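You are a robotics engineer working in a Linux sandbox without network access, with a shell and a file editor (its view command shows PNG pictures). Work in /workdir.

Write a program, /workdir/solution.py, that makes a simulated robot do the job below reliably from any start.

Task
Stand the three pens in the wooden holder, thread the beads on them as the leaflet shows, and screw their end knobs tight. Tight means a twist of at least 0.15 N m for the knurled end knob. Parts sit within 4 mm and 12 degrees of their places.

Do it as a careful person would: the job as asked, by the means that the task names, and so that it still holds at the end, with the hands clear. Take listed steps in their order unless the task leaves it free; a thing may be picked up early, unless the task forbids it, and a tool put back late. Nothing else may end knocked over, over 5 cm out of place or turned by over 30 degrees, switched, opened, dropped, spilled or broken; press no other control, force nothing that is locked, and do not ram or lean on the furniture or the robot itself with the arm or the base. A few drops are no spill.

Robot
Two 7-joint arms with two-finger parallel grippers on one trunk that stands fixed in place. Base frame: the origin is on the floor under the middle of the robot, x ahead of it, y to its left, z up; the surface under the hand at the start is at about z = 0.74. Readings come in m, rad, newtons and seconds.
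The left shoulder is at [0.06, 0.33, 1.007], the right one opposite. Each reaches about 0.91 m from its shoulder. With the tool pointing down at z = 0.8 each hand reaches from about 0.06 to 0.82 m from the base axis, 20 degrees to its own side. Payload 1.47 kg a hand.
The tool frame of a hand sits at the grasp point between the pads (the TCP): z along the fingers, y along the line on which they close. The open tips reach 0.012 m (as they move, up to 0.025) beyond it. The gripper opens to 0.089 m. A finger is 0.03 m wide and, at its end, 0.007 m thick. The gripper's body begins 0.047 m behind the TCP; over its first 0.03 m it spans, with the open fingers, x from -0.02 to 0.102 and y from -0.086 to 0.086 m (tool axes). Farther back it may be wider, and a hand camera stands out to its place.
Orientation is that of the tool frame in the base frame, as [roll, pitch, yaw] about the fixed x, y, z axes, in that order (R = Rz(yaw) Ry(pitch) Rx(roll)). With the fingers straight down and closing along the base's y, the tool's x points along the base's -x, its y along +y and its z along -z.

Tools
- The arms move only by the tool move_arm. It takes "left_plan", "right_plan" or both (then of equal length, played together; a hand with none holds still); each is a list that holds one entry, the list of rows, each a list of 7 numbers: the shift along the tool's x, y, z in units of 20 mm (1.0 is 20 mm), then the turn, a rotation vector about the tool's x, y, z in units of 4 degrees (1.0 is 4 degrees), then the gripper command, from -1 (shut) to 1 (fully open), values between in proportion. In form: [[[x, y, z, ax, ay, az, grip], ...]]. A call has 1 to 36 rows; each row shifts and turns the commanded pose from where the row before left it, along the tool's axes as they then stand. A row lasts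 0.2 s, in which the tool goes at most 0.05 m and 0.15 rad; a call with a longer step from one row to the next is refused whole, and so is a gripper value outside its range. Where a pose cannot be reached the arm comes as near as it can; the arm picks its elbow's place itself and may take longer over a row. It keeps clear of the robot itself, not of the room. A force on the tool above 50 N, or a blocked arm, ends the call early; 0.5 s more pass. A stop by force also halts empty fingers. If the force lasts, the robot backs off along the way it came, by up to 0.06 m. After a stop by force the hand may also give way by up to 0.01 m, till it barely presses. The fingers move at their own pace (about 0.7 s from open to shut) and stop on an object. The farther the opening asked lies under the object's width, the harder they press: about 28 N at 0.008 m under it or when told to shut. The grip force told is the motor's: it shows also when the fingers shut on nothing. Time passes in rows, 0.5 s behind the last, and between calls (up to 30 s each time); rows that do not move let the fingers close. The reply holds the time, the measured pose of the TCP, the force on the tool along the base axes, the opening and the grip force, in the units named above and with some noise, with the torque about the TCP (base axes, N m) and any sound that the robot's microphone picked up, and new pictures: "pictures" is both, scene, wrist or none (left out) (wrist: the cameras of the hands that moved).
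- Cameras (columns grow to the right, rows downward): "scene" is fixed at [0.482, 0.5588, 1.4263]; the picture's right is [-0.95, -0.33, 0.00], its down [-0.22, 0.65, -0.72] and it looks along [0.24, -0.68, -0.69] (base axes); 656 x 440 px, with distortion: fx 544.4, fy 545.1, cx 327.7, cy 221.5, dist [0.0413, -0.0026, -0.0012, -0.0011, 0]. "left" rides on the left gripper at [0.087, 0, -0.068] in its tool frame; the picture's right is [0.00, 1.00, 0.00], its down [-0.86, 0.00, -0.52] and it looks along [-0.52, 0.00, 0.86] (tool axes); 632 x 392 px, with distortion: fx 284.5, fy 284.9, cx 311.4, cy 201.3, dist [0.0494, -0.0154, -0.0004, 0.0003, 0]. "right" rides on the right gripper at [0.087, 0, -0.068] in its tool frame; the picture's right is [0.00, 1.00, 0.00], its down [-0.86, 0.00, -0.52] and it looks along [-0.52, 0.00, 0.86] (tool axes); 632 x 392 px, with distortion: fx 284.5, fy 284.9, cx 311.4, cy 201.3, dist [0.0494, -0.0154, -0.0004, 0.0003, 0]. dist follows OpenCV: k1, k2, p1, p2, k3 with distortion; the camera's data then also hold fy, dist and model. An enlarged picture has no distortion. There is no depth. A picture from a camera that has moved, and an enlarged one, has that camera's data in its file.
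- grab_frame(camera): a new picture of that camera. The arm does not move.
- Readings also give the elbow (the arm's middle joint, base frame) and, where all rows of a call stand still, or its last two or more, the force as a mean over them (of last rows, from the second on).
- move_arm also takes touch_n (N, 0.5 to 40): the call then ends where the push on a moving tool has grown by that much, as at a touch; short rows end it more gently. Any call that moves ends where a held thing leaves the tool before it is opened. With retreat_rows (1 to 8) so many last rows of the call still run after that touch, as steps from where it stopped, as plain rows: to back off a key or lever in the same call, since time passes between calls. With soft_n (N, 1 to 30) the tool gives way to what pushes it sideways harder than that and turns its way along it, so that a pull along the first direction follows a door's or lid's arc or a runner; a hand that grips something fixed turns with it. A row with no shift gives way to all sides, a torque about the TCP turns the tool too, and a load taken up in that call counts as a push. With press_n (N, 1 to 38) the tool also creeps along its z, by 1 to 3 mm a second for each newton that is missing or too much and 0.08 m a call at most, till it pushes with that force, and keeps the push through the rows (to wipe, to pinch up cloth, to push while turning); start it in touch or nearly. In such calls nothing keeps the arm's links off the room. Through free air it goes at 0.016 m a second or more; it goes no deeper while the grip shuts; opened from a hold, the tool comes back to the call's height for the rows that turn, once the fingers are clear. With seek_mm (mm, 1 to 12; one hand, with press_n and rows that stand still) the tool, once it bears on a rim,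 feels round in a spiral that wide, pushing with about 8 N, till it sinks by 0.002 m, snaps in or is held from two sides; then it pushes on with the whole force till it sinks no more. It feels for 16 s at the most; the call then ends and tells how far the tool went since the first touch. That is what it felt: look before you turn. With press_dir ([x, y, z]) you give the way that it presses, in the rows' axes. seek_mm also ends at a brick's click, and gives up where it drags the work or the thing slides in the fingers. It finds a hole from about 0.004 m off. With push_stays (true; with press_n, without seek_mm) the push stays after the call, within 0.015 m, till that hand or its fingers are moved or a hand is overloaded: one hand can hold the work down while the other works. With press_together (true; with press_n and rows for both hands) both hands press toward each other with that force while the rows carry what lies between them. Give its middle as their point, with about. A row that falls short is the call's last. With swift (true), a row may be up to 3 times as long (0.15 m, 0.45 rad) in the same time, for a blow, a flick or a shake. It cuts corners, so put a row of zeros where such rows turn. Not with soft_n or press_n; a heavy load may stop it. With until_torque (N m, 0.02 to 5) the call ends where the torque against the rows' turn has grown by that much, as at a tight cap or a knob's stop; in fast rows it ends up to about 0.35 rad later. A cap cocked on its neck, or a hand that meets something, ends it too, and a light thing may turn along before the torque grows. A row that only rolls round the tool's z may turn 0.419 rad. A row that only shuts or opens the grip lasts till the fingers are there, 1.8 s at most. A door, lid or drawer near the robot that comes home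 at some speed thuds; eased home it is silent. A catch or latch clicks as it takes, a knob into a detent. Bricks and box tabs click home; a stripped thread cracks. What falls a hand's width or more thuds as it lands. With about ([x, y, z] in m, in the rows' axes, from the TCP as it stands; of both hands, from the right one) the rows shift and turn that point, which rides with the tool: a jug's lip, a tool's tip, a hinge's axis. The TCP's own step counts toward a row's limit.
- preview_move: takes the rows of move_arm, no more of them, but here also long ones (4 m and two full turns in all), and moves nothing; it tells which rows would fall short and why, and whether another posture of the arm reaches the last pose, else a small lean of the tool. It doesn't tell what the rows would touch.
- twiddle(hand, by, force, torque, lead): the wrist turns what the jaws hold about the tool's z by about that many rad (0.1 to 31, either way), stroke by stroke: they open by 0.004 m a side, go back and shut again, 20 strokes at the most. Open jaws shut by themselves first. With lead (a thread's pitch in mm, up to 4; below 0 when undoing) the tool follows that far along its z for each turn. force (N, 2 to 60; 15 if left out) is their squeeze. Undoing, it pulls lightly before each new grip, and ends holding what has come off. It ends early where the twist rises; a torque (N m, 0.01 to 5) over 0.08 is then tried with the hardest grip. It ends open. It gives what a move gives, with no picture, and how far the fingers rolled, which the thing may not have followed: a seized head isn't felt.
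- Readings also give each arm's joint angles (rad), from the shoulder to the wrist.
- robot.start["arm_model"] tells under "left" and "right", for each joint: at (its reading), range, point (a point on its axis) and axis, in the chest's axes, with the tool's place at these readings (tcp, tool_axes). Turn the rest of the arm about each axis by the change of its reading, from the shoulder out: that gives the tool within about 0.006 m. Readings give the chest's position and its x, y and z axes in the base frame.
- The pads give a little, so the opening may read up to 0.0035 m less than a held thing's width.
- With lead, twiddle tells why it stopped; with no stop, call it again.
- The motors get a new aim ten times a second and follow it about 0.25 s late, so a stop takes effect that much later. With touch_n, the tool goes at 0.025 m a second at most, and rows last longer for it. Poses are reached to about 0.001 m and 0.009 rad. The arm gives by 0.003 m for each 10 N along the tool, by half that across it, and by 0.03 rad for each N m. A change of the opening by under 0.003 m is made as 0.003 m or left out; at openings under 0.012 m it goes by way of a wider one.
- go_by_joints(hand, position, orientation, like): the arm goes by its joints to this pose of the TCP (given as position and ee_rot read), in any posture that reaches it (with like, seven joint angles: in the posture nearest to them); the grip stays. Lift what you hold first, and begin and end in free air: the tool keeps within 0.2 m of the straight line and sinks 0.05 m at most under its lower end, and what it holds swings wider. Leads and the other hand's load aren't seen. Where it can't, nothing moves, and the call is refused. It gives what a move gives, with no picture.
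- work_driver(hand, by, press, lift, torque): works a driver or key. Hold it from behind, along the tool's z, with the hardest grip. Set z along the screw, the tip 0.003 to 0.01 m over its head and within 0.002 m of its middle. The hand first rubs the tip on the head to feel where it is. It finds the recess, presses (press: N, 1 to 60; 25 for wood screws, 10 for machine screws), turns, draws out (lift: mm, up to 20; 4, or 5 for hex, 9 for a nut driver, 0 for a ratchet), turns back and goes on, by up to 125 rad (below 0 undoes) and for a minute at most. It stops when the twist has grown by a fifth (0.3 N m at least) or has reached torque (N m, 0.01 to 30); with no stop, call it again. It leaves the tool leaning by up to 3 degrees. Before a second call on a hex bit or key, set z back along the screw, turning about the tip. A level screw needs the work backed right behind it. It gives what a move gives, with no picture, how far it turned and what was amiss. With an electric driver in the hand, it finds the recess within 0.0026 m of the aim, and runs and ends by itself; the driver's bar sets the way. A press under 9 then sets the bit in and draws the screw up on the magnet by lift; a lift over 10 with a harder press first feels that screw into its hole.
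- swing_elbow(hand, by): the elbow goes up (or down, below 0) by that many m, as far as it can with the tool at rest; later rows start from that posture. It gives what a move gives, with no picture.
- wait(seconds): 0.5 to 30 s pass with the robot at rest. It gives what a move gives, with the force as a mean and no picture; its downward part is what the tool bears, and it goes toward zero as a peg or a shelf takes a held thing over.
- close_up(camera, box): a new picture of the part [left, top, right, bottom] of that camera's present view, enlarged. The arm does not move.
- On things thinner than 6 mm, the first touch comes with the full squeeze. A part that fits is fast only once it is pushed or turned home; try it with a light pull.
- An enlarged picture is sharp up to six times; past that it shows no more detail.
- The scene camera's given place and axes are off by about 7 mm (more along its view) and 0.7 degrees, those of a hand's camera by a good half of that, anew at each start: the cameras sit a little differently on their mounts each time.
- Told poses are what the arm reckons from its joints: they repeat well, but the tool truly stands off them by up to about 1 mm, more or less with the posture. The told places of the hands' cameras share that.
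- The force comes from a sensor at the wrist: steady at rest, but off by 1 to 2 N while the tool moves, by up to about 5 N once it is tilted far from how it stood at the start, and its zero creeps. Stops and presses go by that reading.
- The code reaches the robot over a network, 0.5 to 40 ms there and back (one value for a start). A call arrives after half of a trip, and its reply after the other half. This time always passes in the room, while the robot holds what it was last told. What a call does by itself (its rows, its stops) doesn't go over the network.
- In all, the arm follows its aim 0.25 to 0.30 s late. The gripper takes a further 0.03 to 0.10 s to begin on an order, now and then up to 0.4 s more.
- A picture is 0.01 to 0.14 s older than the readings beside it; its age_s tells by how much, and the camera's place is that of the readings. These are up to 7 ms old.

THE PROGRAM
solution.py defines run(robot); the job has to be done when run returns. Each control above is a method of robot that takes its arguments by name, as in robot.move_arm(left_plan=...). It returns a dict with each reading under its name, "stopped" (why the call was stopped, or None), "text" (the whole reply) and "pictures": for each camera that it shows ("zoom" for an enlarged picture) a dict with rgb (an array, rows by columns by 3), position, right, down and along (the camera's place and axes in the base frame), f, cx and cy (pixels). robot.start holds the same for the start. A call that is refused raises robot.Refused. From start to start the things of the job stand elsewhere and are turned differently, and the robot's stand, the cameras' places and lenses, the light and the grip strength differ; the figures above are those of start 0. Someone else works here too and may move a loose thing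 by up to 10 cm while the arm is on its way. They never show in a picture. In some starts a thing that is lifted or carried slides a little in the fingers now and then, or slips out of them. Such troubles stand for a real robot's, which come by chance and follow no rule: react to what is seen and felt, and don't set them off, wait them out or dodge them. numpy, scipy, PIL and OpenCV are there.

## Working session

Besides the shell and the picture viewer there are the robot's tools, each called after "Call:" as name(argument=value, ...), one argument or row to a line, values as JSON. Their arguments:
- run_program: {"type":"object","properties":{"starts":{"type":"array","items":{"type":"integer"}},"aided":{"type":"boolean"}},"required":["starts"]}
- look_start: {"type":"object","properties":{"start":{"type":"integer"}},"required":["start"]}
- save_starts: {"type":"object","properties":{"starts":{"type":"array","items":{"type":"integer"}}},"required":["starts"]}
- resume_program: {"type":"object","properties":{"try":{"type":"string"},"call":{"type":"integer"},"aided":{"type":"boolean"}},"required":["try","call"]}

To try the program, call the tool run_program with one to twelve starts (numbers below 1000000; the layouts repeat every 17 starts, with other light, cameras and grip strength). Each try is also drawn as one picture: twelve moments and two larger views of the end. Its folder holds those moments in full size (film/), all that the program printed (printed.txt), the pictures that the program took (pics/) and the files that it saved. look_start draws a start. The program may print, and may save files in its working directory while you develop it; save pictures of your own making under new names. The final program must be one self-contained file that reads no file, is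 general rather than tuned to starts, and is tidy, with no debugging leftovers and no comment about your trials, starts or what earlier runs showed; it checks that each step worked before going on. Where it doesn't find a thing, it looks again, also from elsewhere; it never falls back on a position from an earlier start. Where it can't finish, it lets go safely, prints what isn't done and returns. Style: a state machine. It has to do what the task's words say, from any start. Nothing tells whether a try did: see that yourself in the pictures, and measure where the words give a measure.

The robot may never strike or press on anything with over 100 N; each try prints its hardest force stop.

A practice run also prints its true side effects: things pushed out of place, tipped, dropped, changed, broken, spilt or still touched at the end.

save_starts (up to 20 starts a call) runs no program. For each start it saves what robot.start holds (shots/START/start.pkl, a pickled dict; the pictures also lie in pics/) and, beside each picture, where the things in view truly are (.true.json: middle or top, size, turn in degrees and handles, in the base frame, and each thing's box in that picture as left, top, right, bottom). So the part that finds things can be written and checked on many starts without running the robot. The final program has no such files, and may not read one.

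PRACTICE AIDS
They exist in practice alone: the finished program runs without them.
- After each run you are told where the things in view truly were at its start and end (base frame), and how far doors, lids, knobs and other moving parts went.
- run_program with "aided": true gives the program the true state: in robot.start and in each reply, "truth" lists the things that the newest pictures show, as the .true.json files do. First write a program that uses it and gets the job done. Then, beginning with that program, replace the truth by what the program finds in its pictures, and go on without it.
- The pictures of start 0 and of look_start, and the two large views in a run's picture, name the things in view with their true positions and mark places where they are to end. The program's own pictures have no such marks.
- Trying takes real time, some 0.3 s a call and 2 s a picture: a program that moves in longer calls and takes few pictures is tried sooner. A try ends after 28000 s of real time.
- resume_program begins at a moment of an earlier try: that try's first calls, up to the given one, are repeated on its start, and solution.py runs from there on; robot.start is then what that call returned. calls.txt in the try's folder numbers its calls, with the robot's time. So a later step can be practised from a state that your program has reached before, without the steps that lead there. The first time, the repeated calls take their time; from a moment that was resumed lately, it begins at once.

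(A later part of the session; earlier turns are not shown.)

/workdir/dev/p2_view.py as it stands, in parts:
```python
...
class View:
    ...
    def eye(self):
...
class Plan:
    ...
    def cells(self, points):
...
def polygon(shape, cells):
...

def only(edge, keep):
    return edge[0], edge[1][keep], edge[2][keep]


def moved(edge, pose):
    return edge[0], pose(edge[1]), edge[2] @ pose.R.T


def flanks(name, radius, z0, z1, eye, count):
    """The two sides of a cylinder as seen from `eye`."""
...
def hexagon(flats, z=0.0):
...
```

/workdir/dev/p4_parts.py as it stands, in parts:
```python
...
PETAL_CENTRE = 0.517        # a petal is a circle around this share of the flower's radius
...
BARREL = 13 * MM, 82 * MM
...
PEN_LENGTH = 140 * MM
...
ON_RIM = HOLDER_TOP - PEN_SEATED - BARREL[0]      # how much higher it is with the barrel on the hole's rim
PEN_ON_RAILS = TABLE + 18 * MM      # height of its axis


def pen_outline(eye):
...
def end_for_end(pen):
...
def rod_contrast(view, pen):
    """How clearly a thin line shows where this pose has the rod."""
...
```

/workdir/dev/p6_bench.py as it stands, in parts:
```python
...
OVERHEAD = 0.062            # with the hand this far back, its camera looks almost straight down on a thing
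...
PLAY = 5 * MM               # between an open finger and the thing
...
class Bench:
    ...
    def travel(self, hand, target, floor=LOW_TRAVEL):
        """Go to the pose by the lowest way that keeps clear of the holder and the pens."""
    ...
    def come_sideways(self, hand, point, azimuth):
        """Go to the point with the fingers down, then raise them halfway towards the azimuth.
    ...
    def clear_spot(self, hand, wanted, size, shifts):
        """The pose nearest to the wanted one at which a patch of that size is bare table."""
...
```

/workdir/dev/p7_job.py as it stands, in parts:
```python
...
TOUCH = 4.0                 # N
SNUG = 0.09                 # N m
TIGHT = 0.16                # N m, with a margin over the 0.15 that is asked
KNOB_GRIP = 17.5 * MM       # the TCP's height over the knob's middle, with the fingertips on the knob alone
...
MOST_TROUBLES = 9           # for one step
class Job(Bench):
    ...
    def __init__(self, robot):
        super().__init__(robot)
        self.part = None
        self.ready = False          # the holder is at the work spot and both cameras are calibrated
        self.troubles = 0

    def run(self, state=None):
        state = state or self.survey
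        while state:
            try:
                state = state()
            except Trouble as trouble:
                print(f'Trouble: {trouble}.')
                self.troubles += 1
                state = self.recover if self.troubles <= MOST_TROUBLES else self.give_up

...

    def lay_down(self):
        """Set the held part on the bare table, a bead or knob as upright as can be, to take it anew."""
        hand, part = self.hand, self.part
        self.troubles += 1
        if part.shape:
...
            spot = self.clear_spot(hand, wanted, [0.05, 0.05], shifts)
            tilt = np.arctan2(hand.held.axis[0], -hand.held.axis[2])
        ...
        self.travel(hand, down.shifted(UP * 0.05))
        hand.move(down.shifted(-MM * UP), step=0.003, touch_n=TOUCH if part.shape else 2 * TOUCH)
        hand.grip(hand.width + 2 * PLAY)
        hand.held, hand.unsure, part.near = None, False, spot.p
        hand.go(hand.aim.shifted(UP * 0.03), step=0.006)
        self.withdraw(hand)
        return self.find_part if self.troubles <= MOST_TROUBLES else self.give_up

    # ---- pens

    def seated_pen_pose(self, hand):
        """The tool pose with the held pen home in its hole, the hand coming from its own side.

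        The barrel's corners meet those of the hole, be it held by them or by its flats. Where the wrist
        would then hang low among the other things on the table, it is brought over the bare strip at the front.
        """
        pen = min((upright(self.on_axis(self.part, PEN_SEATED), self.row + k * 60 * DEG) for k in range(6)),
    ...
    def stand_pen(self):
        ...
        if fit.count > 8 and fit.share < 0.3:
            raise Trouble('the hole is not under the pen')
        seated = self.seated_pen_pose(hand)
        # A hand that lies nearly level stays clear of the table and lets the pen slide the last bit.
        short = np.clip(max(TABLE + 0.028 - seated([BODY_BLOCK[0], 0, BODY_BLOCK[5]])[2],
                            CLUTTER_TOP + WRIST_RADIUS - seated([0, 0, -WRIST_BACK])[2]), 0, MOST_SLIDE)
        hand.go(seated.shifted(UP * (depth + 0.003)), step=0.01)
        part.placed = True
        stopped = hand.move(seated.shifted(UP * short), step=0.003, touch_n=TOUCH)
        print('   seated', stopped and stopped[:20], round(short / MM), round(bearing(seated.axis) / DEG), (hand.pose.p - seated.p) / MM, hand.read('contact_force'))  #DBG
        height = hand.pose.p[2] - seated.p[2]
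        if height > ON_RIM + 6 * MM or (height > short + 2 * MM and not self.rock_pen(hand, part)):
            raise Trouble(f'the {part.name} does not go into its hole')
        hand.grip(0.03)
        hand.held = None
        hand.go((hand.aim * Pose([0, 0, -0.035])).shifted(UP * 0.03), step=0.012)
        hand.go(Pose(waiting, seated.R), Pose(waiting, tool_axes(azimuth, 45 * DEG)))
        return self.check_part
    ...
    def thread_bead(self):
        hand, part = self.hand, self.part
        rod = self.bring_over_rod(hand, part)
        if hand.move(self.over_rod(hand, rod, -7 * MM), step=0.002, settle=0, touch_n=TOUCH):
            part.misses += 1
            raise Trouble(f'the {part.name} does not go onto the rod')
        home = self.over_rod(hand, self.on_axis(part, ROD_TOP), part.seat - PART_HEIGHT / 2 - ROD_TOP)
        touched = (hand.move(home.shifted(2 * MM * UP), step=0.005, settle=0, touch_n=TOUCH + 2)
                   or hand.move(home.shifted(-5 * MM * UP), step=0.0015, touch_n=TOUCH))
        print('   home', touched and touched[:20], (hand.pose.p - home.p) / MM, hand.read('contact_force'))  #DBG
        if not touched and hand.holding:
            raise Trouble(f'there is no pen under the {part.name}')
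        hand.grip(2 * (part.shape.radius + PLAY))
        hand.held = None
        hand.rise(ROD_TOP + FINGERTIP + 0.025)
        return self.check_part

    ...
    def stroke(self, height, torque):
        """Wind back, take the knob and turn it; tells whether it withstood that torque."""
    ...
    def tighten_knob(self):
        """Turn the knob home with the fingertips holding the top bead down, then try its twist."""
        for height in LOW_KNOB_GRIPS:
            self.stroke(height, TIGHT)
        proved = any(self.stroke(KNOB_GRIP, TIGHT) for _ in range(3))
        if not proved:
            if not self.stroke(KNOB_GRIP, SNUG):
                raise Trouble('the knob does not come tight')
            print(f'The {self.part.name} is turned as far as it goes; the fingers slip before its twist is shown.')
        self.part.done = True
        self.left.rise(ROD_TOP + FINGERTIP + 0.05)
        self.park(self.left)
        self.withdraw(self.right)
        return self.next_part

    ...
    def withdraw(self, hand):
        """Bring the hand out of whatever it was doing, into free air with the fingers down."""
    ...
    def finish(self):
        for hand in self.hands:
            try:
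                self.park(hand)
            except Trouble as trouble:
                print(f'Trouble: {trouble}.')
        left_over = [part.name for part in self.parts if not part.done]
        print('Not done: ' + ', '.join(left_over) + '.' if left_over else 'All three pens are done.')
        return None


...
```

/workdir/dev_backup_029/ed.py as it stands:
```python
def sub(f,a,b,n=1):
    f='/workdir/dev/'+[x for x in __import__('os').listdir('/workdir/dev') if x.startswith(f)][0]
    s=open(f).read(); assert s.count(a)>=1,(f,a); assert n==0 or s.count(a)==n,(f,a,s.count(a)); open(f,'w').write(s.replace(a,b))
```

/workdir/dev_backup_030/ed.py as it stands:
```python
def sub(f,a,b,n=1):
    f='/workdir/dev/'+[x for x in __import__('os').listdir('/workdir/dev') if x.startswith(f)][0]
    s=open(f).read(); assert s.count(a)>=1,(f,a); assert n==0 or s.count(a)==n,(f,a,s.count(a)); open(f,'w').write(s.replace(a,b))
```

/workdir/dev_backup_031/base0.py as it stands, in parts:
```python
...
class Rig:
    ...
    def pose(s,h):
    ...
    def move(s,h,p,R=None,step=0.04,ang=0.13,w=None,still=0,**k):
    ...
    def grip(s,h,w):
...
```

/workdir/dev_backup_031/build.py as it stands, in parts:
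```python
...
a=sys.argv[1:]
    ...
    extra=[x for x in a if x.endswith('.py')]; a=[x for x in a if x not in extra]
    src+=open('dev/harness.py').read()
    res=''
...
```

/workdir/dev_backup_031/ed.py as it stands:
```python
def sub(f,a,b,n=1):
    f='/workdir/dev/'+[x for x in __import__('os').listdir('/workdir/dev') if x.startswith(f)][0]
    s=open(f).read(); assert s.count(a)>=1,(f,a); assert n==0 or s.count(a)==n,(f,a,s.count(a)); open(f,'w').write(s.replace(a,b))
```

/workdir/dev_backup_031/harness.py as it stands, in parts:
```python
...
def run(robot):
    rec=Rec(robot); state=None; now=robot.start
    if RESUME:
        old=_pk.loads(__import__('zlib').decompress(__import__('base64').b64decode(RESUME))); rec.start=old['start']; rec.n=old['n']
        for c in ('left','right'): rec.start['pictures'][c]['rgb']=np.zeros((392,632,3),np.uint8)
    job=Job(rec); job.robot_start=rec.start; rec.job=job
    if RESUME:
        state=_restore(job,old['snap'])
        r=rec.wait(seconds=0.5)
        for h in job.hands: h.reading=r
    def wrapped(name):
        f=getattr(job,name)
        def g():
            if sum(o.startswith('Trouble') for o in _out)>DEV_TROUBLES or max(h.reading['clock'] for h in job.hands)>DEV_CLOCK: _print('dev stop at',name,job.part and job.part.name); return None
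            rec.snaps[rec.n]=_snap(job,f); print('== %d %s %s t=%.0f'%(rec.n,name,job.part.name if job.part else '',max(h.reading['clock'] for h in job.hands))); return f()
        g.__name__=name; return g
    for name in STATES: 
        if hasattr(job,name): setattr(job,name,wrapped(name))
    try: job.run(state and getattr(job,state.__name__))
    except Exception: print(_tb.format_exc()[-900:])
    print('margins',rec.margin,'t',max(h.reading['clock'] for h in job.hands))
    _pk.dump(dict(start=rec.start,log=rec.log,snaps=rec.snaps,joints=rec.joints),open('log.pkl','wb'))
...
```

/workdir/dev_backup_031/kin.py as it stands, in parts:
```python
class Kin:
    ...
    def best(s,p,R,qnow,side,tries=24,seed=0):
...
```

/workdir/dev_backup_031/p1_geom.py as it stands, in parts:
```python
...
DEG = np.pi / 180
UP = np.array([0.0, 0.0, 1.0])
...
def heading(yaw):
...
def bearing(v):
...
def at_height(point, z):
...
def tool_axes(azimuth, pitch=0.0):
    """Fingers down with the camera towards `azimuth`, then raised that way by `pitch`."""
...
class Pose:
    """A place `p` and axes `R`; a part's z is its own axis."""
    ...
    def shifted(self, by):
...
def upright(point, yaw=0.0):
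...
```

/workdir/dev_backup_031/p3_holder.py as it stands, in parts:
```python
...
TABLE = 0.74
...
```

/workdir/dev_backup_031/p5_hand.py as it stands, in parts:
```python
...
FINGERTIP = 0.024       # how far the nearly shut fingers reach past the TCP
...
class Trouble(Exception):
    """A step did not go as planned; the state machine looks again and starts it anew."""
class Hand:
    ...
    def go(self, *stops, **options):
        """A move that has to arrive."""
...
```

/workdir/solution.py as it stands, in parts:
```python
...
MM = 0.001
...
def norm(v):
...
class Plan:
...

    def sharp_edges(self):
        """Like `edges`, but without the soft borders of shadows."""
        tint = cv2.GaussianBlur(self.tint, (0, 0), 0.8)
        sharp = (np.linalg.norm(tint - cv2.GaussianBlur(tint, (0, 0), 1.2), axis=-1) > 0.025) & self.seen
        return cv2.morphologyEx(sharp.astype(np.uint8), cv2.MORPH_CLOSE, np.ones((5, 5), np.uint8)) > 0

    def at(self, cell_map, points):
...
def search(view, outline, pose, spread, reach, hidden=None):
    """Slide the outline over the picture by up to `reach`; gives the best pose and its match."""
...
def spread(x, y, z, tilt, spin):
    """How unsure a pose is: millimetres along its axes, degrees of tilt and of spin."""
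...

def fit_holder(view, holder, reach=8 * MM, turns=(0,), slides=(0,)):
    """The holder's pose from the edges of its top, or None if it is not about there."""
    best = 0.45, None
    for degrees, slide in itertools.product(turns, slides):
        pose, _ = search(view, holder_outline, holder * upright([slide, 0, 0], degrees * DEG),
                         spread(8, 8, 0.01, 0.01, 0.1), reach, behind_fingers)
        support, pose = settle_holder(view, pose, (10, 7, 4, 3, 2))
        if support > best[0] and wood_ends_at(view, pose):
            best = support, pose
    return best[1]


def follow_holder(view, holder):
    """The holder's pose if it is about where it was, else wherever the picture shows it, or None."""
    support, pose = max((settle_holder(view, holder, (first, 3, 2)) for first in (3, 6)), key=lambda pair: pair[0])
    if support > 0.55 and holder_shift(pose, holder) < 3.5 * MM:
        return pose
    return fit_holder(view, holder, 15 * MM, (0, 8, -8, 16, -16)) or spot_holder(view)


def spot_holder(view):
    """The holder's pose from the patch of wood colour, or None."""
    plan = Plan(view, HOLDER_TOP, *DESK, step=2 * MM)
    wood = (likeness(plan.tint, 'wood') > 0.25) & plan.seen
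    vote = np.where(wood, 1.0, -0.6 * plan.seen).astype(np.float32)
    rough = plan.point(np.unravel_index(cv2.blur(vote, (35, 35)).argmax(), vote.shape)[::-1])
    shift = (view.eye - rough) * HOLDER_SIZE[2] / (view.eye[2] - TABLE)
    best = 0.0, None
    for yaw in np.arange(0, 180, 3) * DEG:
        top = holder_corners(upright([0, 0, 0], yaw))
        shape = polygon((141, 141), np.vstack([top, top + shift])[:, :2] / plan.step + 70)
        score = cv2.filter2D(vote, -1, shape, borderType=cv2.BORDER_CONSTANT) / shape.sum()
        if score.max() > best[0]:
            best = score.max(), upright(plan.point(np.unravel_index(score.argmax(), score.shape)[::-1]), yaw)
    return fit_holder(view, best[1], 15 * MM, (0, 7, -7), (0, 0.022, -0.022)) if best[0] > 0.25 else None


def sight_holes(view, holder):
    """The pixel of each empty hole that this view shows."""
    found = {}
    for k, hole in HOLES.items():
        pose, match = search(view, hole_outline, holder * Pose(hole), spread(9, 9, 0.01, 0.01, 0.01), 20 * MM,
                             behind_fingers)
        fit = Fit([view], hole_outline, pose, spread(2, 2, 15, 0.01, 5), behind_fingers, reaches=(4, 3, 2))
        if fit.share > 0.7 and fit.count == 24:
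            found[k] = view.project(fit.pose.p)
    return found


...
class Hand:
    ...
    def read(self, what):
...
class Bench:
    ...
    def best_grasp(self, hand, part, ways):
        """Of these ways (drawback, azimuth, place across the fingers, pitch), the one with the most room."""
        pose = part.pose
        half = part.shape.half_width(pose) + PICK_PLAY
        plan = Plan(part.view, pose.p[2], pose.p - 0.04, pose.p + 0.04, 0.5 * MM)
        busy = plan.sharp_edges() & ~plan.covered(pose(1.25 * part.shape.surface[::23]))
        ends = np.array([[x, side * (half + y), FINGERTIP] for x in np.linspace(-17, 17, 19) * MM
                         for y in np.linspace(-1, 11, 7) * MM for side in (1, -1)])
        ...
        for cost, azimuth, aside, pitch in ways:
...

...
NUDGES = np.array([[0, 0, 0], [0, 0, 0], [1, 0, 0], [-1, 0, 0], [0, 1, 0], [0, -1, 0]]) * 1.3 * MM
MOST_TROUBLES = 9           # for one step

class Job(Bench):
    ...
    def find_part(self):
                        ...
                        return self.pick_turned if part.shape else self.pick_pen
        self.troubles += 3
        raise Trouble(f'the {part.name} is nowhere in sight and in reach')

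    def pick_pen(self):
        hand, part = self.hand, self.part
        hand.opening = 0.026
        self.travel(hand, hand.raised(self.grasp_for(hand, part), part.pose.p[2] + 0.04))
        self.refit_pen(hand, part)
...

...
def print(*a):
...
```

View /workdir/v/a.png

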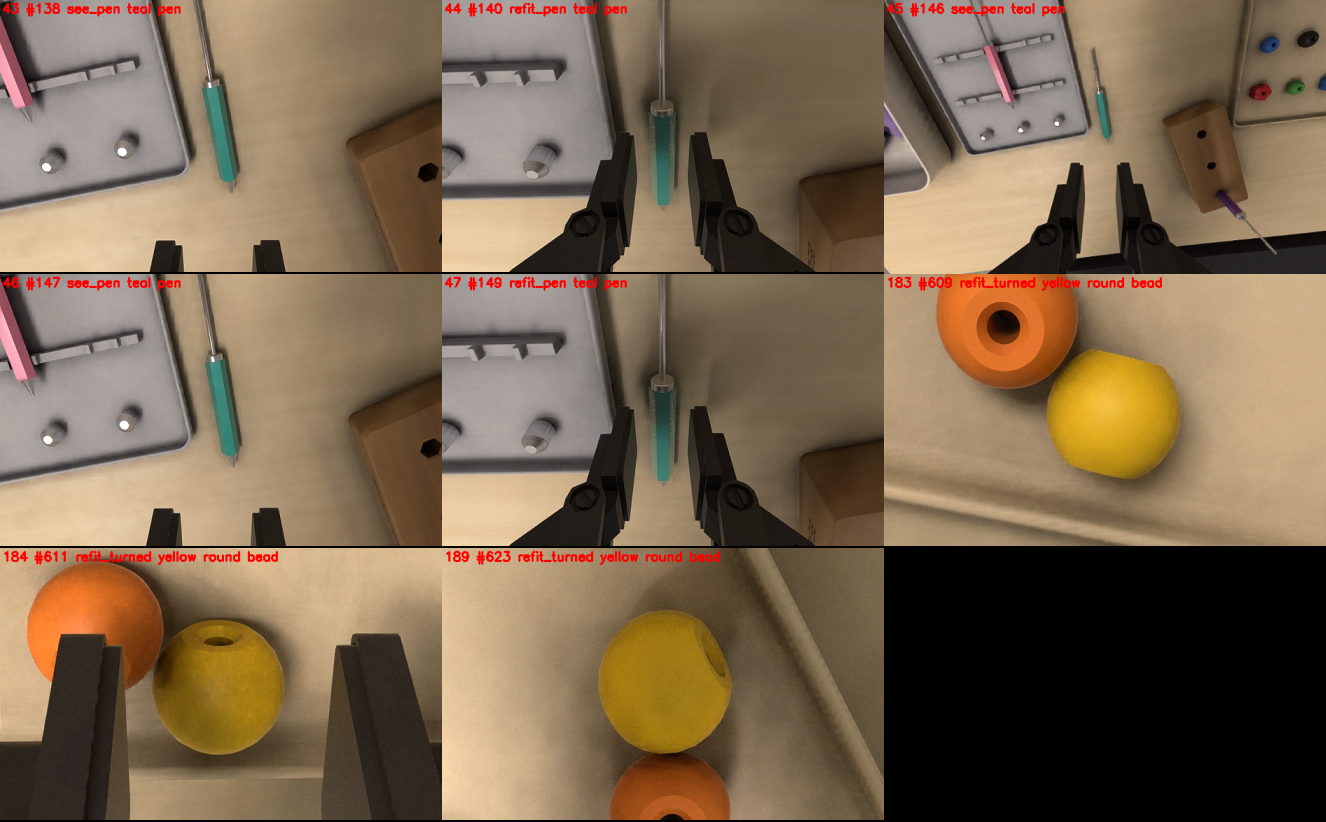

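```bash
cd /workdir && cat > /tmp/e.py <<'E'
exec(open('dev/ed.py').read())
sub('p2','''    def sharp_edges(self):
        """Like `edges`, but without the soft borders of shadows."""
        tint = cv2.GaussianBlur(self.tint, (0, 0), 0.8)
        sharp = (np.linalg.norm(tint - cv2.GaussianBlur(tint, (0, 0), 1.2), axis=-1) > 0.025) & self.seen
        return cv2.morphologyEx(sharp.astype(np.uint8), cv2.MORPH_CLOSE, np.ones((5, 5), np.uint8)) > 0
''','''    def things(self):
        """The cells with sharp edges or a strong colour; the soft borders of shadows do not count."""
        tint = cv2.GaussianBlur(self.tint, (0, 0), 0.8)
        sharp = np.linalg.norm(tint - cv2.GaussianBlur(tint, (0, 0), 1.2), axis=-1) > 0.025
        busy = (sharp | (np.linalg.norm(tint[..., 1:], axis=-1) > 0.55)) & self.seen
        return cv2.morphologyEx(busy.astype(np.uint8), cv2.MORPH_CLOSE, np.ones((5, 5), np.uint8)) > 0
''')
sub('p6','plan.sharp_edges()','plan.things()')
sub('p7','''        hand.opening = 0.026
''','''        hand.opening = 0.018 if part.tried else 0.026
''')
sub('p7','MOST_TROUBLES = 9           # for one step','MOST_TROUBLES = 18          # for one step')
sub('p7','self.troubles += 3','self.troubles += 5')
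sub('p3',"def fit_holder(view, holder, reach=8 * MM, turns=(0,), slides=(0,)):","def fit_holder(view, holder, turns, slides=(0,)):")
sub('p3',"spread(8, 8, 0.01, 0.01, 0.1), reach, behind_fingers)","spread(8, 8, 0.01, 0.01, 0.1), 15 * MM, behind_fingers)")
sub('p3',"fit_holder(view, holder, 15 * MM, (0, 8","fit_holder(view, holder, (0, 8")
sub('p3',"fit_holder(view, best[1], 15 * MM, (0, 7","fit_holder(view, best[1], (0, 7")
sub('p3',"pose, match = search(view, hole_outline","pose, _ = search(view, hole_outline")
sub('p3',"""20 * MM,
                             behind_fingers)""","""20 * MM,
                         behind_fingers)""")
E
python /tmp/e.py && python dev/build.py final && cat > dev/lint.py <<'E'
import ast,re,collections,io,tokenize
src=open('/workdir/solution.py').read(); t=ast.parse(src)
names=collections.Counter(tok.string for tok in tokenize.generate_tokens(io.StringIO(src).readline) if tok.type==tokenize.NAME)
for f in ast.walk(t):
    if isinstance(f,ast.JoinedStr):
        for n in ast.walk(f):
            if isinstance(n,ast.Name): names[n.id]+=1
            if isinstance(n,ast.Attribute): names[n.attr]+=1
defs=set()
for n in ast.walk(t):
    if isinstance(n,(ast.FunctionDef,ast.ClassDef)): defs.add(n.name)
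    if isinstance(n,ast.Name) and isinstance(n.ctx,ast.Store): defs.add(n.id)
    if isinstance(n,ast.Attribute) and isinstance(n.ctx,ast.Store): defs.add(n.attr)
print('once:',[d for d in sorted(defs) if names[d]<2])
loads={n.attr for n in ast.walk(t) if isinstance(n,ast.Attribute) and isinstance(n.ctx,ast.Load)}
print('attr never read:',sorted({n.attr for n in ast.walk(t) if isinstance(n,ast.Attribute) and isinstance(n.ctx,ast.Store)}-loads))
for f in ast.walk(t):
    if isinstance(f,ast.FunctionDef):
        st={n.id for n in ast.walk(f) if isinstance(n,ast.Name) and isinstance(n.ctx,ast.Store)}|{a.arg for a in f.args.args}; ld={n.id for n in ast.walk(f) if isinstance(n,ast.Name) and isinstance(n.ctx,ast.Load)}
        if st-ld-{'_','self'}: print('unused in',f.name,st-ld-{'_','self'})
for i,l in enumerate(src.split('\n'),1):
    if len(l)>120: print('long',i,len(l),l.strip()[:150])
print([l.strip() for l in src.split('\n') if 'print(' in l])
E
python dev/lint.py
```

```text
2044 lines
once: ['__mul__', 'only']
attr never read: []
unused in hole_outline {'eye'}
unused in holder_outline {'eye'}
unused in stand_pen {'stopped'}
long 245 121 return polygon(self.seen.shape, self.cells(eye + (points - eye) * (self.z - eye[2]) / (points - eye)[:, 2:])) > 0
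long 597 129 radius = radius * (PETAL_CENTRE * np.cos(off) + np.sqrt((1 - PETAL_CENTRE) ** 2 - (PETAL_CENTRE * np.sin(off)) ** 2))
long 1295 124 for x, y in ((0.62 if part.shape else 0.7, 0.22), (0.5, 0.28), (0.36, 0.14), (0.68, 0.0), (0.5, 0.0), (0.78, 0.25)):
long 1421 122 if fit.support.get('barrel', 0) < 0.5 or rod_contrast(view, fit.pose) < rod_contrast(view, end_for_end(fit.pose)):
long 1686 123 overheads = [grasp.shifted(-OVERHEAD * heading(hand.azimuth(grasp)) - z * grasp.axis) for z in (0.035, 0.09, 0.17)]
long 1744 121 spot = self.clear_spot(hand, upright([0.39, self.holder.p[1] + 0.18, TABLE], 60 * DEG), [0.16, 0.05], shifts)
long 1750 125 down = Pose(spot.p - at_height(axes @ [hand.held.p[0] * bool(part.shape), 0, GRIP_DEPTH], corners[:, 2].min()), axes)
["print(f'Trouble: {trouble}.')", "print(f'The {self.part.name} is turned as far as it goes; the fingers slip before its twist is shown.')", "print(f'Trouble: {trouble}.')", "print(f'Trouble: {trouble}.')", "print('Not done: ' + ', '.join(left_over) + '.' if left_over else 'All three pens are done.')"]
```

```bash
cd /workdir && grep -l "as far as it goes" runs/*/dbg.txt; cat > /tmp/e.py <<'E'
exec(open('dev/ed.py').read())
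s=open('dev/p7_job.py').read()
a=s.index('    def lay_down('); b=s.index('    # ---- pens')
s=s[:a]+'''    def turned_rest(self, hand):
        """A bare spot for the held bead or knob, and the tool's axes that leave it as upright as can be."""
        shifts = np.arange(-20, 61, 10) * MM, np.arange(-30, 81, 10) * MM * hand.side
        wanted = upright([0.37, self.holder.p[1] + 0.16 * hand.side, TABLE])
        spot = self.clear_spot(hand, wanted, [0.05, 0.05], shifts).p
        axis = hand.held.axis
        tilt = np.arctan2(axis[0], -axis[2]) * (abs(axis[1]) < 0.7)
        pitch = np.clip(tilt + 2 * np.pi * (tilt < -2), -12 * DEG, 63 * DEG)
        if pitch > 25 * DEG:
            azimuth = -100 * DEG * hand.side
            self.come_sideways(hand, at_height(spot, 0.88), azimuth)
        else:
            # What tilt is left is turned to the front, from where the next grasp can take it up.
            leaning = tool_axes(0.0, pitch) @ axis
            azimuth = np.clip(-bearing(leaning), -70 * DEG, 70 * DEG) * (leaning[2] < 0.9)
        return spot, tool_axes(azimuth, pitch)

    def pen_rest(self, hand):
        """A bare spot for the held pen, and the tool's axes that leave it level and easy for the left hand."""
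        shifts = np.arange(-20, 61, 10) * MM, np.arange(0, 81, 10) * MM
        wanted = upright([0.39, self.holder.p[1] + 0.18, TABLE], 60 * DEG)
        spot = self.clear_spot(hand, wanted, [0.16, 0.05], shifts).p
        way = np.sign(hand.held.axis[0])
        azimuth = 60 * DEG if way > 0 else -120 * DEG if hand is self.left else 180 * DEG
        return spot, tool_axes(azimuth, np.clip(np.arcsin(way * hand.held.axis[2]), -0.25, 0.25))

    def lay_down(self):
        """Set the held part on the bare table, to take it anew."""
        hand, part = self.hand, self.part
        self.troubles += 1
        spot, axes = self.turned_rest(hand) if part.shape else self.pen_rest(hand)
        body = hand.held(part.shape.surface[::7] if part.shape else PEN_CORNERS)
        lowest = (np.vstack([body, [[x, 0, FINGERTIP + MM] for x in (-0.015, 0.015)]]) @ axes[2]).min()
        down = Pose(spot - at_height(axes @ body.mean(0), lowest), axes)
        self.travel(hand, down.shifted(UP * 0.05))
        hand.move(down.shifted(-MM * UP), step=0.003, touch_n=TOUCH if part.shape else 2 * TOUCH)
        hand.grip(hand.width + 2 * PLAY)
        hand.held, hand.unsure, part.near = None, False, spot
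        hand.go(hand.aim.shifted(UP * 0.03), step=0.006)
        self.withdraw(hand)
        return self.find_part if self.troubles <= MOST_TROUBLES else self.give_up

'''+s[b:]
open('dev/p7_job.py','w').write(s)
sub('p4','''      # height of its axis
''','''      # height of its axis
PEN_CORNERS = np.vstack([hexagon(12 * MM, z) for z in BARREL] + [[0, 0, 0], [0, 0, PEN_LENGTH]])
''')
sub('p2','''def only(edge, keep):
    return edge[0], edge[1][keep], edge[2][keep]


def moved(edge, pose):
    return edge[0], pose(edge[1]), edge[2] @ pose.R.T


''','')
sub('p2','''        return polygon(self.seen.shape, self.cells(eye + (points - eye) * (self.z - eye[2]) / (points - eye)[:, 2:])) > 0
''','''        rays = points - eye
        return polygon(self.seen.shape, self.cells(eye + rays * (self.z - eye[2]) / rays[:, 2:])) > 0
''')
sub('p4','''            radius = radius * (PETAL_CENTRE * np.cos(off) + np.sqrt((1 - PETAL_CENTRE) ** 2 - (PETAL_CENTRE * np.sin(off)) ** 2))
''','''            along, across = PETAL_CENTRE * np.cos(off), PETAL_CENTRE * np.sin(off)
            radius = radius * (along + np.sqrt((1 - PETAL_CENTRE) ** 2 - across ** 2))
''')
sub('p6','''        for x, y in ((0.62 if part.shape else 0.7, 0.22), (0.5, 0.28), (0.36, 0.14), (0.68, 0.0), (0.5, 0.0), (0.78, 0.25)):
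''','''        tray = 0.62 if part.shape else 0.7, 0.22
        for x, y in (tray, (0.5, 0.28), (0.36, 0.14), (0.68, 0.0), (0.5, 0.0), (0.78, 0.25)):
''')
sub('p6','''        if fit.support.get('barrel', 0) < 0.5 or rod_contrast(view, fit.pose) < rod_contrast(view, end_for_end(fit.pose)):
''','''        other_way = rod_contrast(view, end_for_end(fit.pose)) > rod_contrast(view, fit.pose)
        if fit.support.get('barrel', 0) < 0.5 or other_way:
''')
sub('p7','''        overheads = [grasp.shifted(-OVERHEAD * heading(hand.azimuth(grasp)) - z * grasp.axis) for z in (0.035, 0.09, 0.17)]
''','''        behind = grasp.shifted(-OVERHEAD * heading(hand.azimuth(grasp)))
        overheads = [behind.shifted(-back * grasp.axis) for back in (0.035, 0.09, 0.17)]
''')
sub('p7','''        stopped = hand.move(seated.shifted(UP * short), step=0.003, touch_n=TOUCH)
        print('   seated', stopped and stopped[:20], ''','''        hand.move(seated.shifted(UP * short), step=0.003, touch_n=TOUCH)
        print('   seated', 'stopped' if hand.reading['stopped'] else None, ''')
sub('p7','''        touched = (hand.move(home''','''        touched = (hand.move(home''')
# the closing report tells knobs whose twist could not be shown
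sub('p7','''        proved = any(self.stroke(KNOB_GRIP, TIGHT) for _ in range(3))
        if not proved:
            if not self.stroke(KNOB_GRIP, SNUG):
                raise Trouble('the knob does not come tight')
            print(f'The {self.part.name} is turned as far as it goes; the fingers slip before its twist is shown.')
''','''        if not any(self.stroke(KNOB_GRIP, TIGHT) for _ in range(3)):
            if not self.stroke(KNOB_GRIP, SNUG):
                raise Trouble('the knob does not come tight')
            self.doubts.append(f'the full twist of the {self.part.name}, on which the fingers slip')
''')
sub('p7','''        self.troubles = 0

    def run(''','''        self.troubles = 0
        self.doubts = []            # what could not be shown to be done

    def run(''')
sub('p7','''        left_over = [part.name for part in self.parts if not part.done]
        print('Not done: ' + ', '.join(left_over) + '.' if left_over else 'All three pens are done.')
''','''        left_over = [part.name for part in self.parts if not part.done] + self.doubts
        print('Not done: ' + '; '.join(left_over) + '.' if left_over else 'All three pens are done.')
''')
sub('p7','''    def run(self, state=None):
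        state = state or self.survey
''','''    def run(self):
        state = self.survey
''')
s=open('dev/harness.py').read()
s=s.replace("    try: job.run(state and getattr(job,state.__name__))","    if state: job.survey=getattr(job,state.__name__)\n    try: job.run()")
open('dev/harness.py','w').write(s)
E
python /tmp/e.py && python dev/build.py final && python dev/lint.py && cp -r dev dev_backup_037
```

```text
2049 lines
once: ['__mul__']
attr never read: []
unused in hole_outline {'eye'}
unused in holder_outline {'eye'}
["print(f'Trouble: {trouble}.')", "print(f'Trouble: {trouble}.')", "print(f'Trouble: {trouble}.')", "print('Not done: ' + '; '.join(left_over) + '.' if left_over else 'All three pens are done.')"]
```

Call:
run_program(
  starts=[1007,1014,1016,1000,1002,1005],
)

```text
start 1007: the program ran to its end; ended at 999 s after 666 calls; force stops 0; side effects: none; picture: runs/037_start1007/film.png
truly, at the start (base frame, m): wooden pen holder middle [0.662, 0.021, 0.761], turned 88.0 degrees; pink bead pen middle [0.65, 0.226, 0.758], turned -2.0 degrees; white round bead middle [0.637, -0.208, 0.752], turned -89.0 degrees; red flower bead middle [0.575, -0.118, 0.752], turned -89.0 degrees; yellow round bead middle [0.697, -0.253, 0.752], turned -89.0 degrees; teal bead pen middle [0.648, 0.17, 0.758], turned -2.0 degrees; orange round bead middle [0.577, -0.255, 0.752], turned -89.0 degrees; white flower bead middle [0.696, -0.162, 0.752], turned -89.0 degrees; blue round bead middle [0.635, -0.116, 0.752], turned -89.0 degrees; purple bead pen middle [0.652, 0.282, 0.758], turned -2.0 degrees; green round bead middle [0.576, -0.163, 0.752], turned -89.0 degrees; yellow flower bead middle [0.637, -0.255, 0.752], turned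 -89.0 degrees; pink round bead middle [0.695, -0.115, 0.752], turned -89.0 degrees; knurled end knob middle [0.55, 0.286, 0.752], turned 88.0 degrees; knurled end knob middle [0.548, 0.23, 0.752], turned 88.0 degrees; knurled end knob middle [0.546, 0.174, 0.752], turned 88.0 degrees
truly, at the end (base frame, m): wooden pen holder middle [0.412, 0.017, 0.761], turned 16.0 degrees; pink bead pen middle [0.357, 0.0, 0.816], turned -104.0 degrees; white round bead middle [0.356, -0.001, 0.84], turned -51.0 degrees; red flower bead middle [0.356, -0.002, 0.856], turned -156.0 degrees; yellow round bead middle [0.356, -0.002, 0.872], turned -26.0 degrees; teal bead pen middle [0.411, 0.016, 0.816], turned -104.0 degrees; orange round bead middle [0.41, 0.015, 0.84], turned -81.0 degrees; white flower bead middle [0.41, 0.014, 0.856], turned -120.0 degrees; blue round bead middle [0.41, 0.014, 0.872], turned -168.0 degrees; purple bead pen middle [0.466, 0.032, 0.816], turned -105.0 degrees; yellow flower bead middle [0.466, 0.031, 0.856], turned -82.0 degrees; pink round bead middle [0.466, 0.032, 0.872], turned -163.0 degrees; knurled end knob middle [0.466, 0.032, 0.888], turned -131.0 degrees; knurled end knob middle [0.356, -0.002, 0.888], turned -158.0 degrees; knurled end knob middle [0.41, 0.014, 0.888], turned -105.0 degrees; blue flower bead middle [0.577, -0.21, 0.752], turned -89.0 degrees
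Trouble: the knob of the teal pen is not where it was.
All three pens are done.

start 1014: the program ran to its end; ended at 1025 s after 681 calls; force stops 0; side effects: none; picture: runs/037_start1014/film.png
truly, at the start (base frame, m): wooden pen holder middle [0.635, 0.086, 0.761], turned -175.0 degrees; pink bead pen middle [0.613, 0.3, 0.758], turned 1.0 degrees; white round bead middle [0.563, -0.15, 0.752], turned -93.0 degrees; red flower bead middle [0.507, -0.055, 0.752], turned -93.0 degrees; yellow round bead middle [0.621, -0.198, 0.752], turned -93.0 degrees; teal bead pen middle [0.614, 0.244, 0.758], turned 1.0 degrees; orange round bead middle [0.501, -0.193, 0.752], turned -93.0 degrees; white flower bead middle [0.625, -0.107, 0.752], turned -93.0 degrees; blue round bead middle [0.567, -0.058, 0.752], turned -93.0 degrees; purple bead pen middle [0.612, 0.356, 0.758], turned 1.0 degrees; green round bead middle [0.505, -0.101, 0.752], turned -93.0 degrees; yellow flower bead middle [0.561, -0.196, 0.752], turned -93.0 degrees; pink round bead middle [0.627, -0.06, 0.752], turned -93.0 degrees; knurled end knob middle [0.51, 0.354, 0.752], turned 91.0 degrees; knurled end knob middle [0.511, 0.298, 0.752], turned 91.0 degrees; knurled end knob middle [0.512, 0.242, 0.752], turned 91.0 degrees
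truly, at the end (base frame, m): wooden pen holder middle [0.414, 0.017, 0.761], turned -164.0 degrees; pink bead pen middle [0.467, 0.032, 0.816], turned -104.0 degrees; red flower bead middle [0.465, 0.031, 0.856], turned -152.0 degrees; yellow round bead middle [0.466, 0.031, 0.872], turned -168.0 degrees; teal bead pen middle [0.415, 0.016, 0.816], turned -105.0 degrees; orange round bead middle [0.415, 0.016, 0.84], turned -88.0 degrees; white flower bead middle [0.415, 0.015, 0.856], turned -45.0 degrees; blue round bead middle [0.415, 0.015, 0.872], turned -162.0 degrees; purple bead pen middle [0.361, 0.001, 0.816], turned -106.0 degrees; green round bead middle [0.36, 0.0, 0.84], turned -50.0 degrees; yellow flower bead middle [0.36, -0.001, 0.856], turned -83.0 degrees; pink round bead middle [0.361, 0.0, 0.872], turned -174.0 degrees; knurled end knob middle [0.361, 0.0, 0.888], turned -123.0 degrees; knurled end knob middle [0.466, 0.031, 0.888], turned -145.0 degrees; knurled end knob middle [0.415, 0.015, 0.888], turned -129.0 degrees; folded pink t-shirt middle [0.578, -0.381, 0.771], turned -89.0 degrees
All three pens are done.

start 1016: the program ran to its end; ended at 1042 s after 683 calls; force stops 0; side effects: none; picture: runs/037_start1016/film.png
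truly, at the start (base frame, m): wooden pen holder middle [0.636, 0.075, 0.761], turned 164.0 degrees; pink bead pen middle [0.616, 0.272, 0.758], turned -13.0 degrees; white round bead middle [0.604, -0.146, 0.752], turned -81.0 degrees; red flower bead middle [0.53, -0.065, 0.752], turned -81.0 degrees; yellow round bead middle [0.67, -0.182, 0.752], turned -81.0 degrees; teal bead pen middle [0.603, 0.217, 0.758], turned -13.0 degrees; orange round bead middle [0.552, -0.201, 0.752], turned -81.0 degrees; white flower bead middle [0.656, -0.092, 0.752], turned -81.0 degrees; blue round bead middle [0.589, -0.055, 0.752], turned -81.0 degrees; purple bead pen middle [0.629, 0.326, 0.758], turned -13.0 degrees; green round bead middle [0.537, -0.11, 0.752], turned -81.0 degrees; yellow flower bead middle [0.611, -0.192, 0.752], turned -81.0 degrees; pink round bead middle [0.648, -0.046, 0.752], turned -81.0 degrees; knurled end knob middle [0.529, 0.35, 0.752], turned 77.0 degrees; knurled end knob middle [0.517, 0.295, 0.752], turned 77.0 degrees; knurled end knob middle [0.504, 0.241, 0.752], turned 77.0 degrees
truly, at the end (base frame, m): wooden pen holder middle [0.417, 0.016, 0.761], turned -164.0 degrees; orange round bead middle [0.418, 0.014, 0.84], turned -16.0 degrees; white flower bead middle [0.418, 0.012, 0.856], turned -81.0 degrees; purple bead pen middle [0.364, 0.0, 0.816], turned -105.0 degrees; green round bead middle [0.364, -0.001, 0.84], turned -31.0 degrees; yellow flower bead middle [0.364, -0.002, 0.856], turned -77.0 degrees; pink round bead middle [0.365, -0.002, 0.872], turned -171.0 degrees; knurled end knob middle [0.365, -0.002, 0.888], turned -155.0 degrees; folded pink t-shirt middle [0.578, -0.381, 0.771], turned -89.0 degrees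; grey pen tray middle [0.595, 0.277, 0.748], turned -103.0 degrees; folded green t-shirt middle [0.586, -0.376, 0.75], turned -91.0 degrees; blue flower bead middle [0.544, -0.157, 0.752], turned -81.0 degrees; beige bead tray middle [0.599, -0.124, 0.746], turned -81.0 degrees; black round bead middle [0.596, -0.101, 0.752], turned -81.0 degrees; white laundry basket middle [0.593, 0.542, 0.77], turned 0.0 degrees; purple pyjama t-shirt middle [0.593, 0.561, 0.77], its own corners (two of the hem, then the upper outer ends) [[0.686, 0.5, 0.746], [0.529, 0.474, 0.746], [0.571, 0.503, 0.759], [0.668, 0.592, 0.745]], the middle of its top edge [0.516, 0.58, 0.745], 22% lying open
Trouble: the knob of the pink pen is not where it was.
All three pens are done.

start 1000: the program ran to its end; ended at 1262 s after 802 calls; force stops 0; side effects: none; picture: runs/037_start1000/film.png
truly, at the start (base frame, m): wooden pen holder middle [0.666, -0.031, 0.761], turned -178.0 degrees; pink bead pen middle [0.694, 0.153, 0.758], turned -5.0 degrees; white round bead middle [0.64, -0.256, 0.752], turned -91.0 degrees; red flower bead middle [0.581, -0.164, 0.752], turned -91.0 degrees; yellow round bead middle [0.699, -0.302, 0.752], turned -91.0 degrees; teal bead pen middle [0.689, 0.097, 0.758], turned -5.0 degrees; orange round bead middle [0.579, -0.301, 0.752], turned -91.0 degrees; white flower bead middle [0.7, -0.211, 0.752], turned -91.0 degrees; blue round bead middle [0.641, -0.164, 0.752], turned -91.0 degrees; purple bead pen middle [0.699, 0.208, 0.758], turned -5.0 degrees; green round bead middle [0.58, -0.209, 0.752], turned -91.0 degrees; yellow flower bead middle [0.639, -0.303, 0.752], turned -91.0 degrees; pink round bead middle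 [0.701, -0.164, 0.752], turned -91.0 degrees; knurled end knob middle [0.597, 0.217, 0.752], turned 85.0 degrees; knurled end knob middle [0.592, 0.161, 0.752], turned 85.0 degrees; knurled end knob middle [0.588, 0.105, 0.752], turned 85.0 degrees
truly, at the end (base frame, m): wooden pen holder middle [0.412, 0.018, 0.761], turned -164.0 degrees; white round bead middle [0.466, 0.031, 0.84], turned -65.0 degrees; red flower bead middle [0.467, 0.031, 0.856], turned -9.0 degrees; yellow round bead middle [0.467, 0.03, 0.872], turned -88.0 degrees; white flower bead middle [0.411, 0.018, 0.856], turned -7.0 degrees; blue round bead middle [0.41, 0.018, 0.872], turned -178.0 degrees; purple bead pen middle [0.358, 0.001, 0.816], turned -105.0 degrees; green round bead middle [0.358, 0.001, 0.84], turned -40.0 degrees; yellow flower bead middle [0.358, 0.0, 0.856], turned -83.0 degrees; pink round bead middle [0.359, 0.0, 0.872], turned -166.0 degrees; knurled end knob middle [0.467, 0.03, 0.888], turned -131.0 degrees; knurled end knob middle [0.359, 0.0, 0.888], turned -163.0 degrees; knurled end knob middle [0.41, 0.018, 0.888], turned -142.0 degrees; blue flower bead middle [0.58, -0.256, 0.752], turned -91.0 degrees; black round bead middle [0.64, -0.21, 0.752], turned -91.0 degrees; beige bead tray middle [0.64, -0.233, 0.746], turned -91.0 degrees
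Trouble: the holes of the holder were not seen well.
Trouble: the holes of the holder were not seen well.
Trouble: the holes of the holder were not seen well.
Trouble: the holes of the holder were not seen well.
All three pens are done.

start 1002: the program ran to its end; ended at 995 s after 652 calls; force stops 0; side effects: none; picture: runs/037_start1002/film.png
truly, at the start (base frame, m): wooden pen holder middle [0.722, -0.016, 0.761], turned -4.0 degrees; pink bead pen middle [0.703, 0.171, 0.758], turned -6.0 degrees; white round bead middle [0.67, -0.251, 0.752], turned -91.0 degrees; red flower bead middle [0.612, -0.159, 0.752], turned -91.0 degrees; yellow round bead middle [0.729, -0.298, 0.752], turned -91.0 degrees; teal bead pen middle [0.697, 0.115, 0.758], turned -6.0 degrees; orange round bead middle [0.609, -0.296, 0.752], turned -91.0 degrees; white flower bead middle [0.731, -0.207, 0.752], turned -91.0 degrees; blue round bead middle [0.672, -0.159, 0.752], turned -91.0 degrees; purple bead pen middle [0.709, 0.226, 0.758], turned -6.0 degrees; green round bead middle [0.611, -0.204, 0.752], turned -91.0 degrees; yellow flower bead middle [0.669, -0.298, 0.752], turned -91.0 degrees; pink round bead middle [0.732, -0.16, 0.752], turned -91.0 degrees; knurled end knob middle [0.608, 0.238, 0.752], turned 84.0 degrees; knurled end knob middle [0.602, 0.182, 0.752], turned 84.0 degrees; knurled end knob middle [0.595, 0.126, 0.752], turned 84.0 degrees
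truly, at the end (base frame, m): wooden pen holder middle [0.41, 0.019, 0.761], turned 16.0 degrees; white round bead middle [0.357, 0.002, 0.84], turned -66.0 degrees; red flower bead middle [0.356, 0.001, 0.856], turned -152.0 degrees; yellow round bead middle [0.356, 0.001, 0.872], turned -163.0 degrees; teal bead pen middle [0.409, 0.018, 0.816], turned -105.0 degrees; orange round bead middle [0.409, 0.017, 0.84], turned 1.0 degrees; white flower bead middle [0.409, 0.017, 0.856], turned -48.0 degrees; blue round bead middle [0.408, 0.017, 0.872], turned 165.0 degrees; purple bead pen middle [0.464, 0.034, 0.816], turned -106.0 degrees; yellow flower bead middle [0.464, 0.034, 0.856], turned -88.0 degrees; pink round bead middle [0.464, 0.035, 0.872], turned -177.0 degrees; knurled end knob middle [0.356, 0.001, 0.888], turned -141.0 degrees; knurled end knob middle [0.408, 0.017, 0.888], turned -88.0 degrees; knurled end knob middle [0.464, 0.035, 0.888], turned -149.0 degrees; blue flower bead middle [0.61, -0.25, 0.752], turned -91.0 degrees; black round bead middle [0.671, -0.205, 0.752], turned -91.0 degrees
All three pens are done.

start 1005: the program ran to its end; ended at 1011 s after 665 calls; force stops 0; side effects: none; picture: runs/037_start1005/film.png
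truly, at the start (base frame, m): wooden pen holder middle [0.632, 0.023, 0.761], turned -5.0 degrees; pink bead pen middle [0.708, 0.225, 0.758], turned 3.0 degrees; white round bead middle [0.616, -0.205, 0.752], turned -94.0 degrees; red flower bead middle [0.563, -0.109, 0.752], turned -94.0 degrees; yellow round bead middle [0.673, -0.255, 0.752], turned -94.0 degrees; teal bead pen middle [0.711, 0.169, 0.758], turned 3.0 degrees; orange round bead middle [0.553, -0.246, 0.752], turned -94.0 degrees; white flower bead middle [0.679, -0.164, 0.752], turned -94.0 degrees; blue round bead middle [0.623, -0.113, 0.752], turned -94.0 degrees; purple bead pen middle [0.705, 0.281, 0.758], turned 3.0 degrees; green round bead middle [0.56, -0.155, 0.752], turned -94.0 degrees; yellow flower bead middle [0.613, -0.252, 0.752], turned -94.0 degrees; pink round bead middle [0.683, -0.118, 0.752], turned -94.0 degrees; knurled end knob middle [0.603, 0.276, 0.752], turned 93.0 degrees; knurled end knob middle [0.606, 0.22, 0.752], turned 93.0 degrees; knurled end knob middle [0.609, 0.164, 0.752], turned 93.0 degrees
truly, at the end (base frame, m): wooden pen holder middle [0.414, 0.017, 0.761], turned 17.0 degrees; pink bead pen middle [0.36, 0.0, 0.816], turned -103.0 degrees; white round bead middle [0.359, -0.001, 0.84], turned -56.0 degrees; red flower bead middle [0.358, -0.001, 0.856], turned -155.0 degrees; yellow round bead middle [0.358, -0.001, 0.872], turned -76.0 degrees; teal bead pen middle [0.414, 0.017, 0.816], turned -105.0 degrees; orange round bead middle [0.413, 0.016, 0.84], turned -71.0 degrees; white flower bead middle [0.413, 0.015, 0.856], turned -118.0 degrees; blue round bead middle [0.413, 0.015, 0.872], turned 175.0 degrees; purple bead pen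 middle [0.469, 0.033, 0.816], turned -105.0 degrees; green round bead middle [0.468, 0.033, 0.84], turned -62.0 degrees; yellow flower bead middle [0.468, 0.032, 0.856], turned -155.0 degrees; pink round bead middle [0.469, 0.033, 0.872], turned -173.0 degrees; knurled end knob middle [0.469, 0.032, 0.888], turned -122.0 degrees; knurled end knob middle [0.358, -0.001, 0.888], turned -153.0 degrees; knurled end knob middle [0.413, 0.015, 0.888], turned -126.0 degrees
All three pens are done.
```

```bash
cd /workdir && ls runs/037_start1016 runs/037_start1016/film; ls runs/037_start1016/pics | tail -8; ls runs/037_start1016/pics | wc -l; tail -5 runs/037_start1016/calls.txt | cut -c1-200
```

```text
runs/037_start1016:
calls.txt
film
film.png
pics
printed.txt
solution.py

runs/037_start1016/film:
00_0s.png
01_37s.png
02_74s.png
03_129s.png
04_180s.png
05_251s.png
06_349s.png
07_488s.png
08_636s.png
09_788s.png
10_922s.png
11_1042s.png
661_zoom.json
661_zoom.png
665_zoom.json
665_zoom.png
670_right.json
670_right.png
675_zoom.json
675_zoom.png
356
679 1032.3 s move_arm
680 1034.0 s move_arm
681 1037.2 s move_arm
682 1040.0 s move_arm
683 1042.4 s go_by_joints
```

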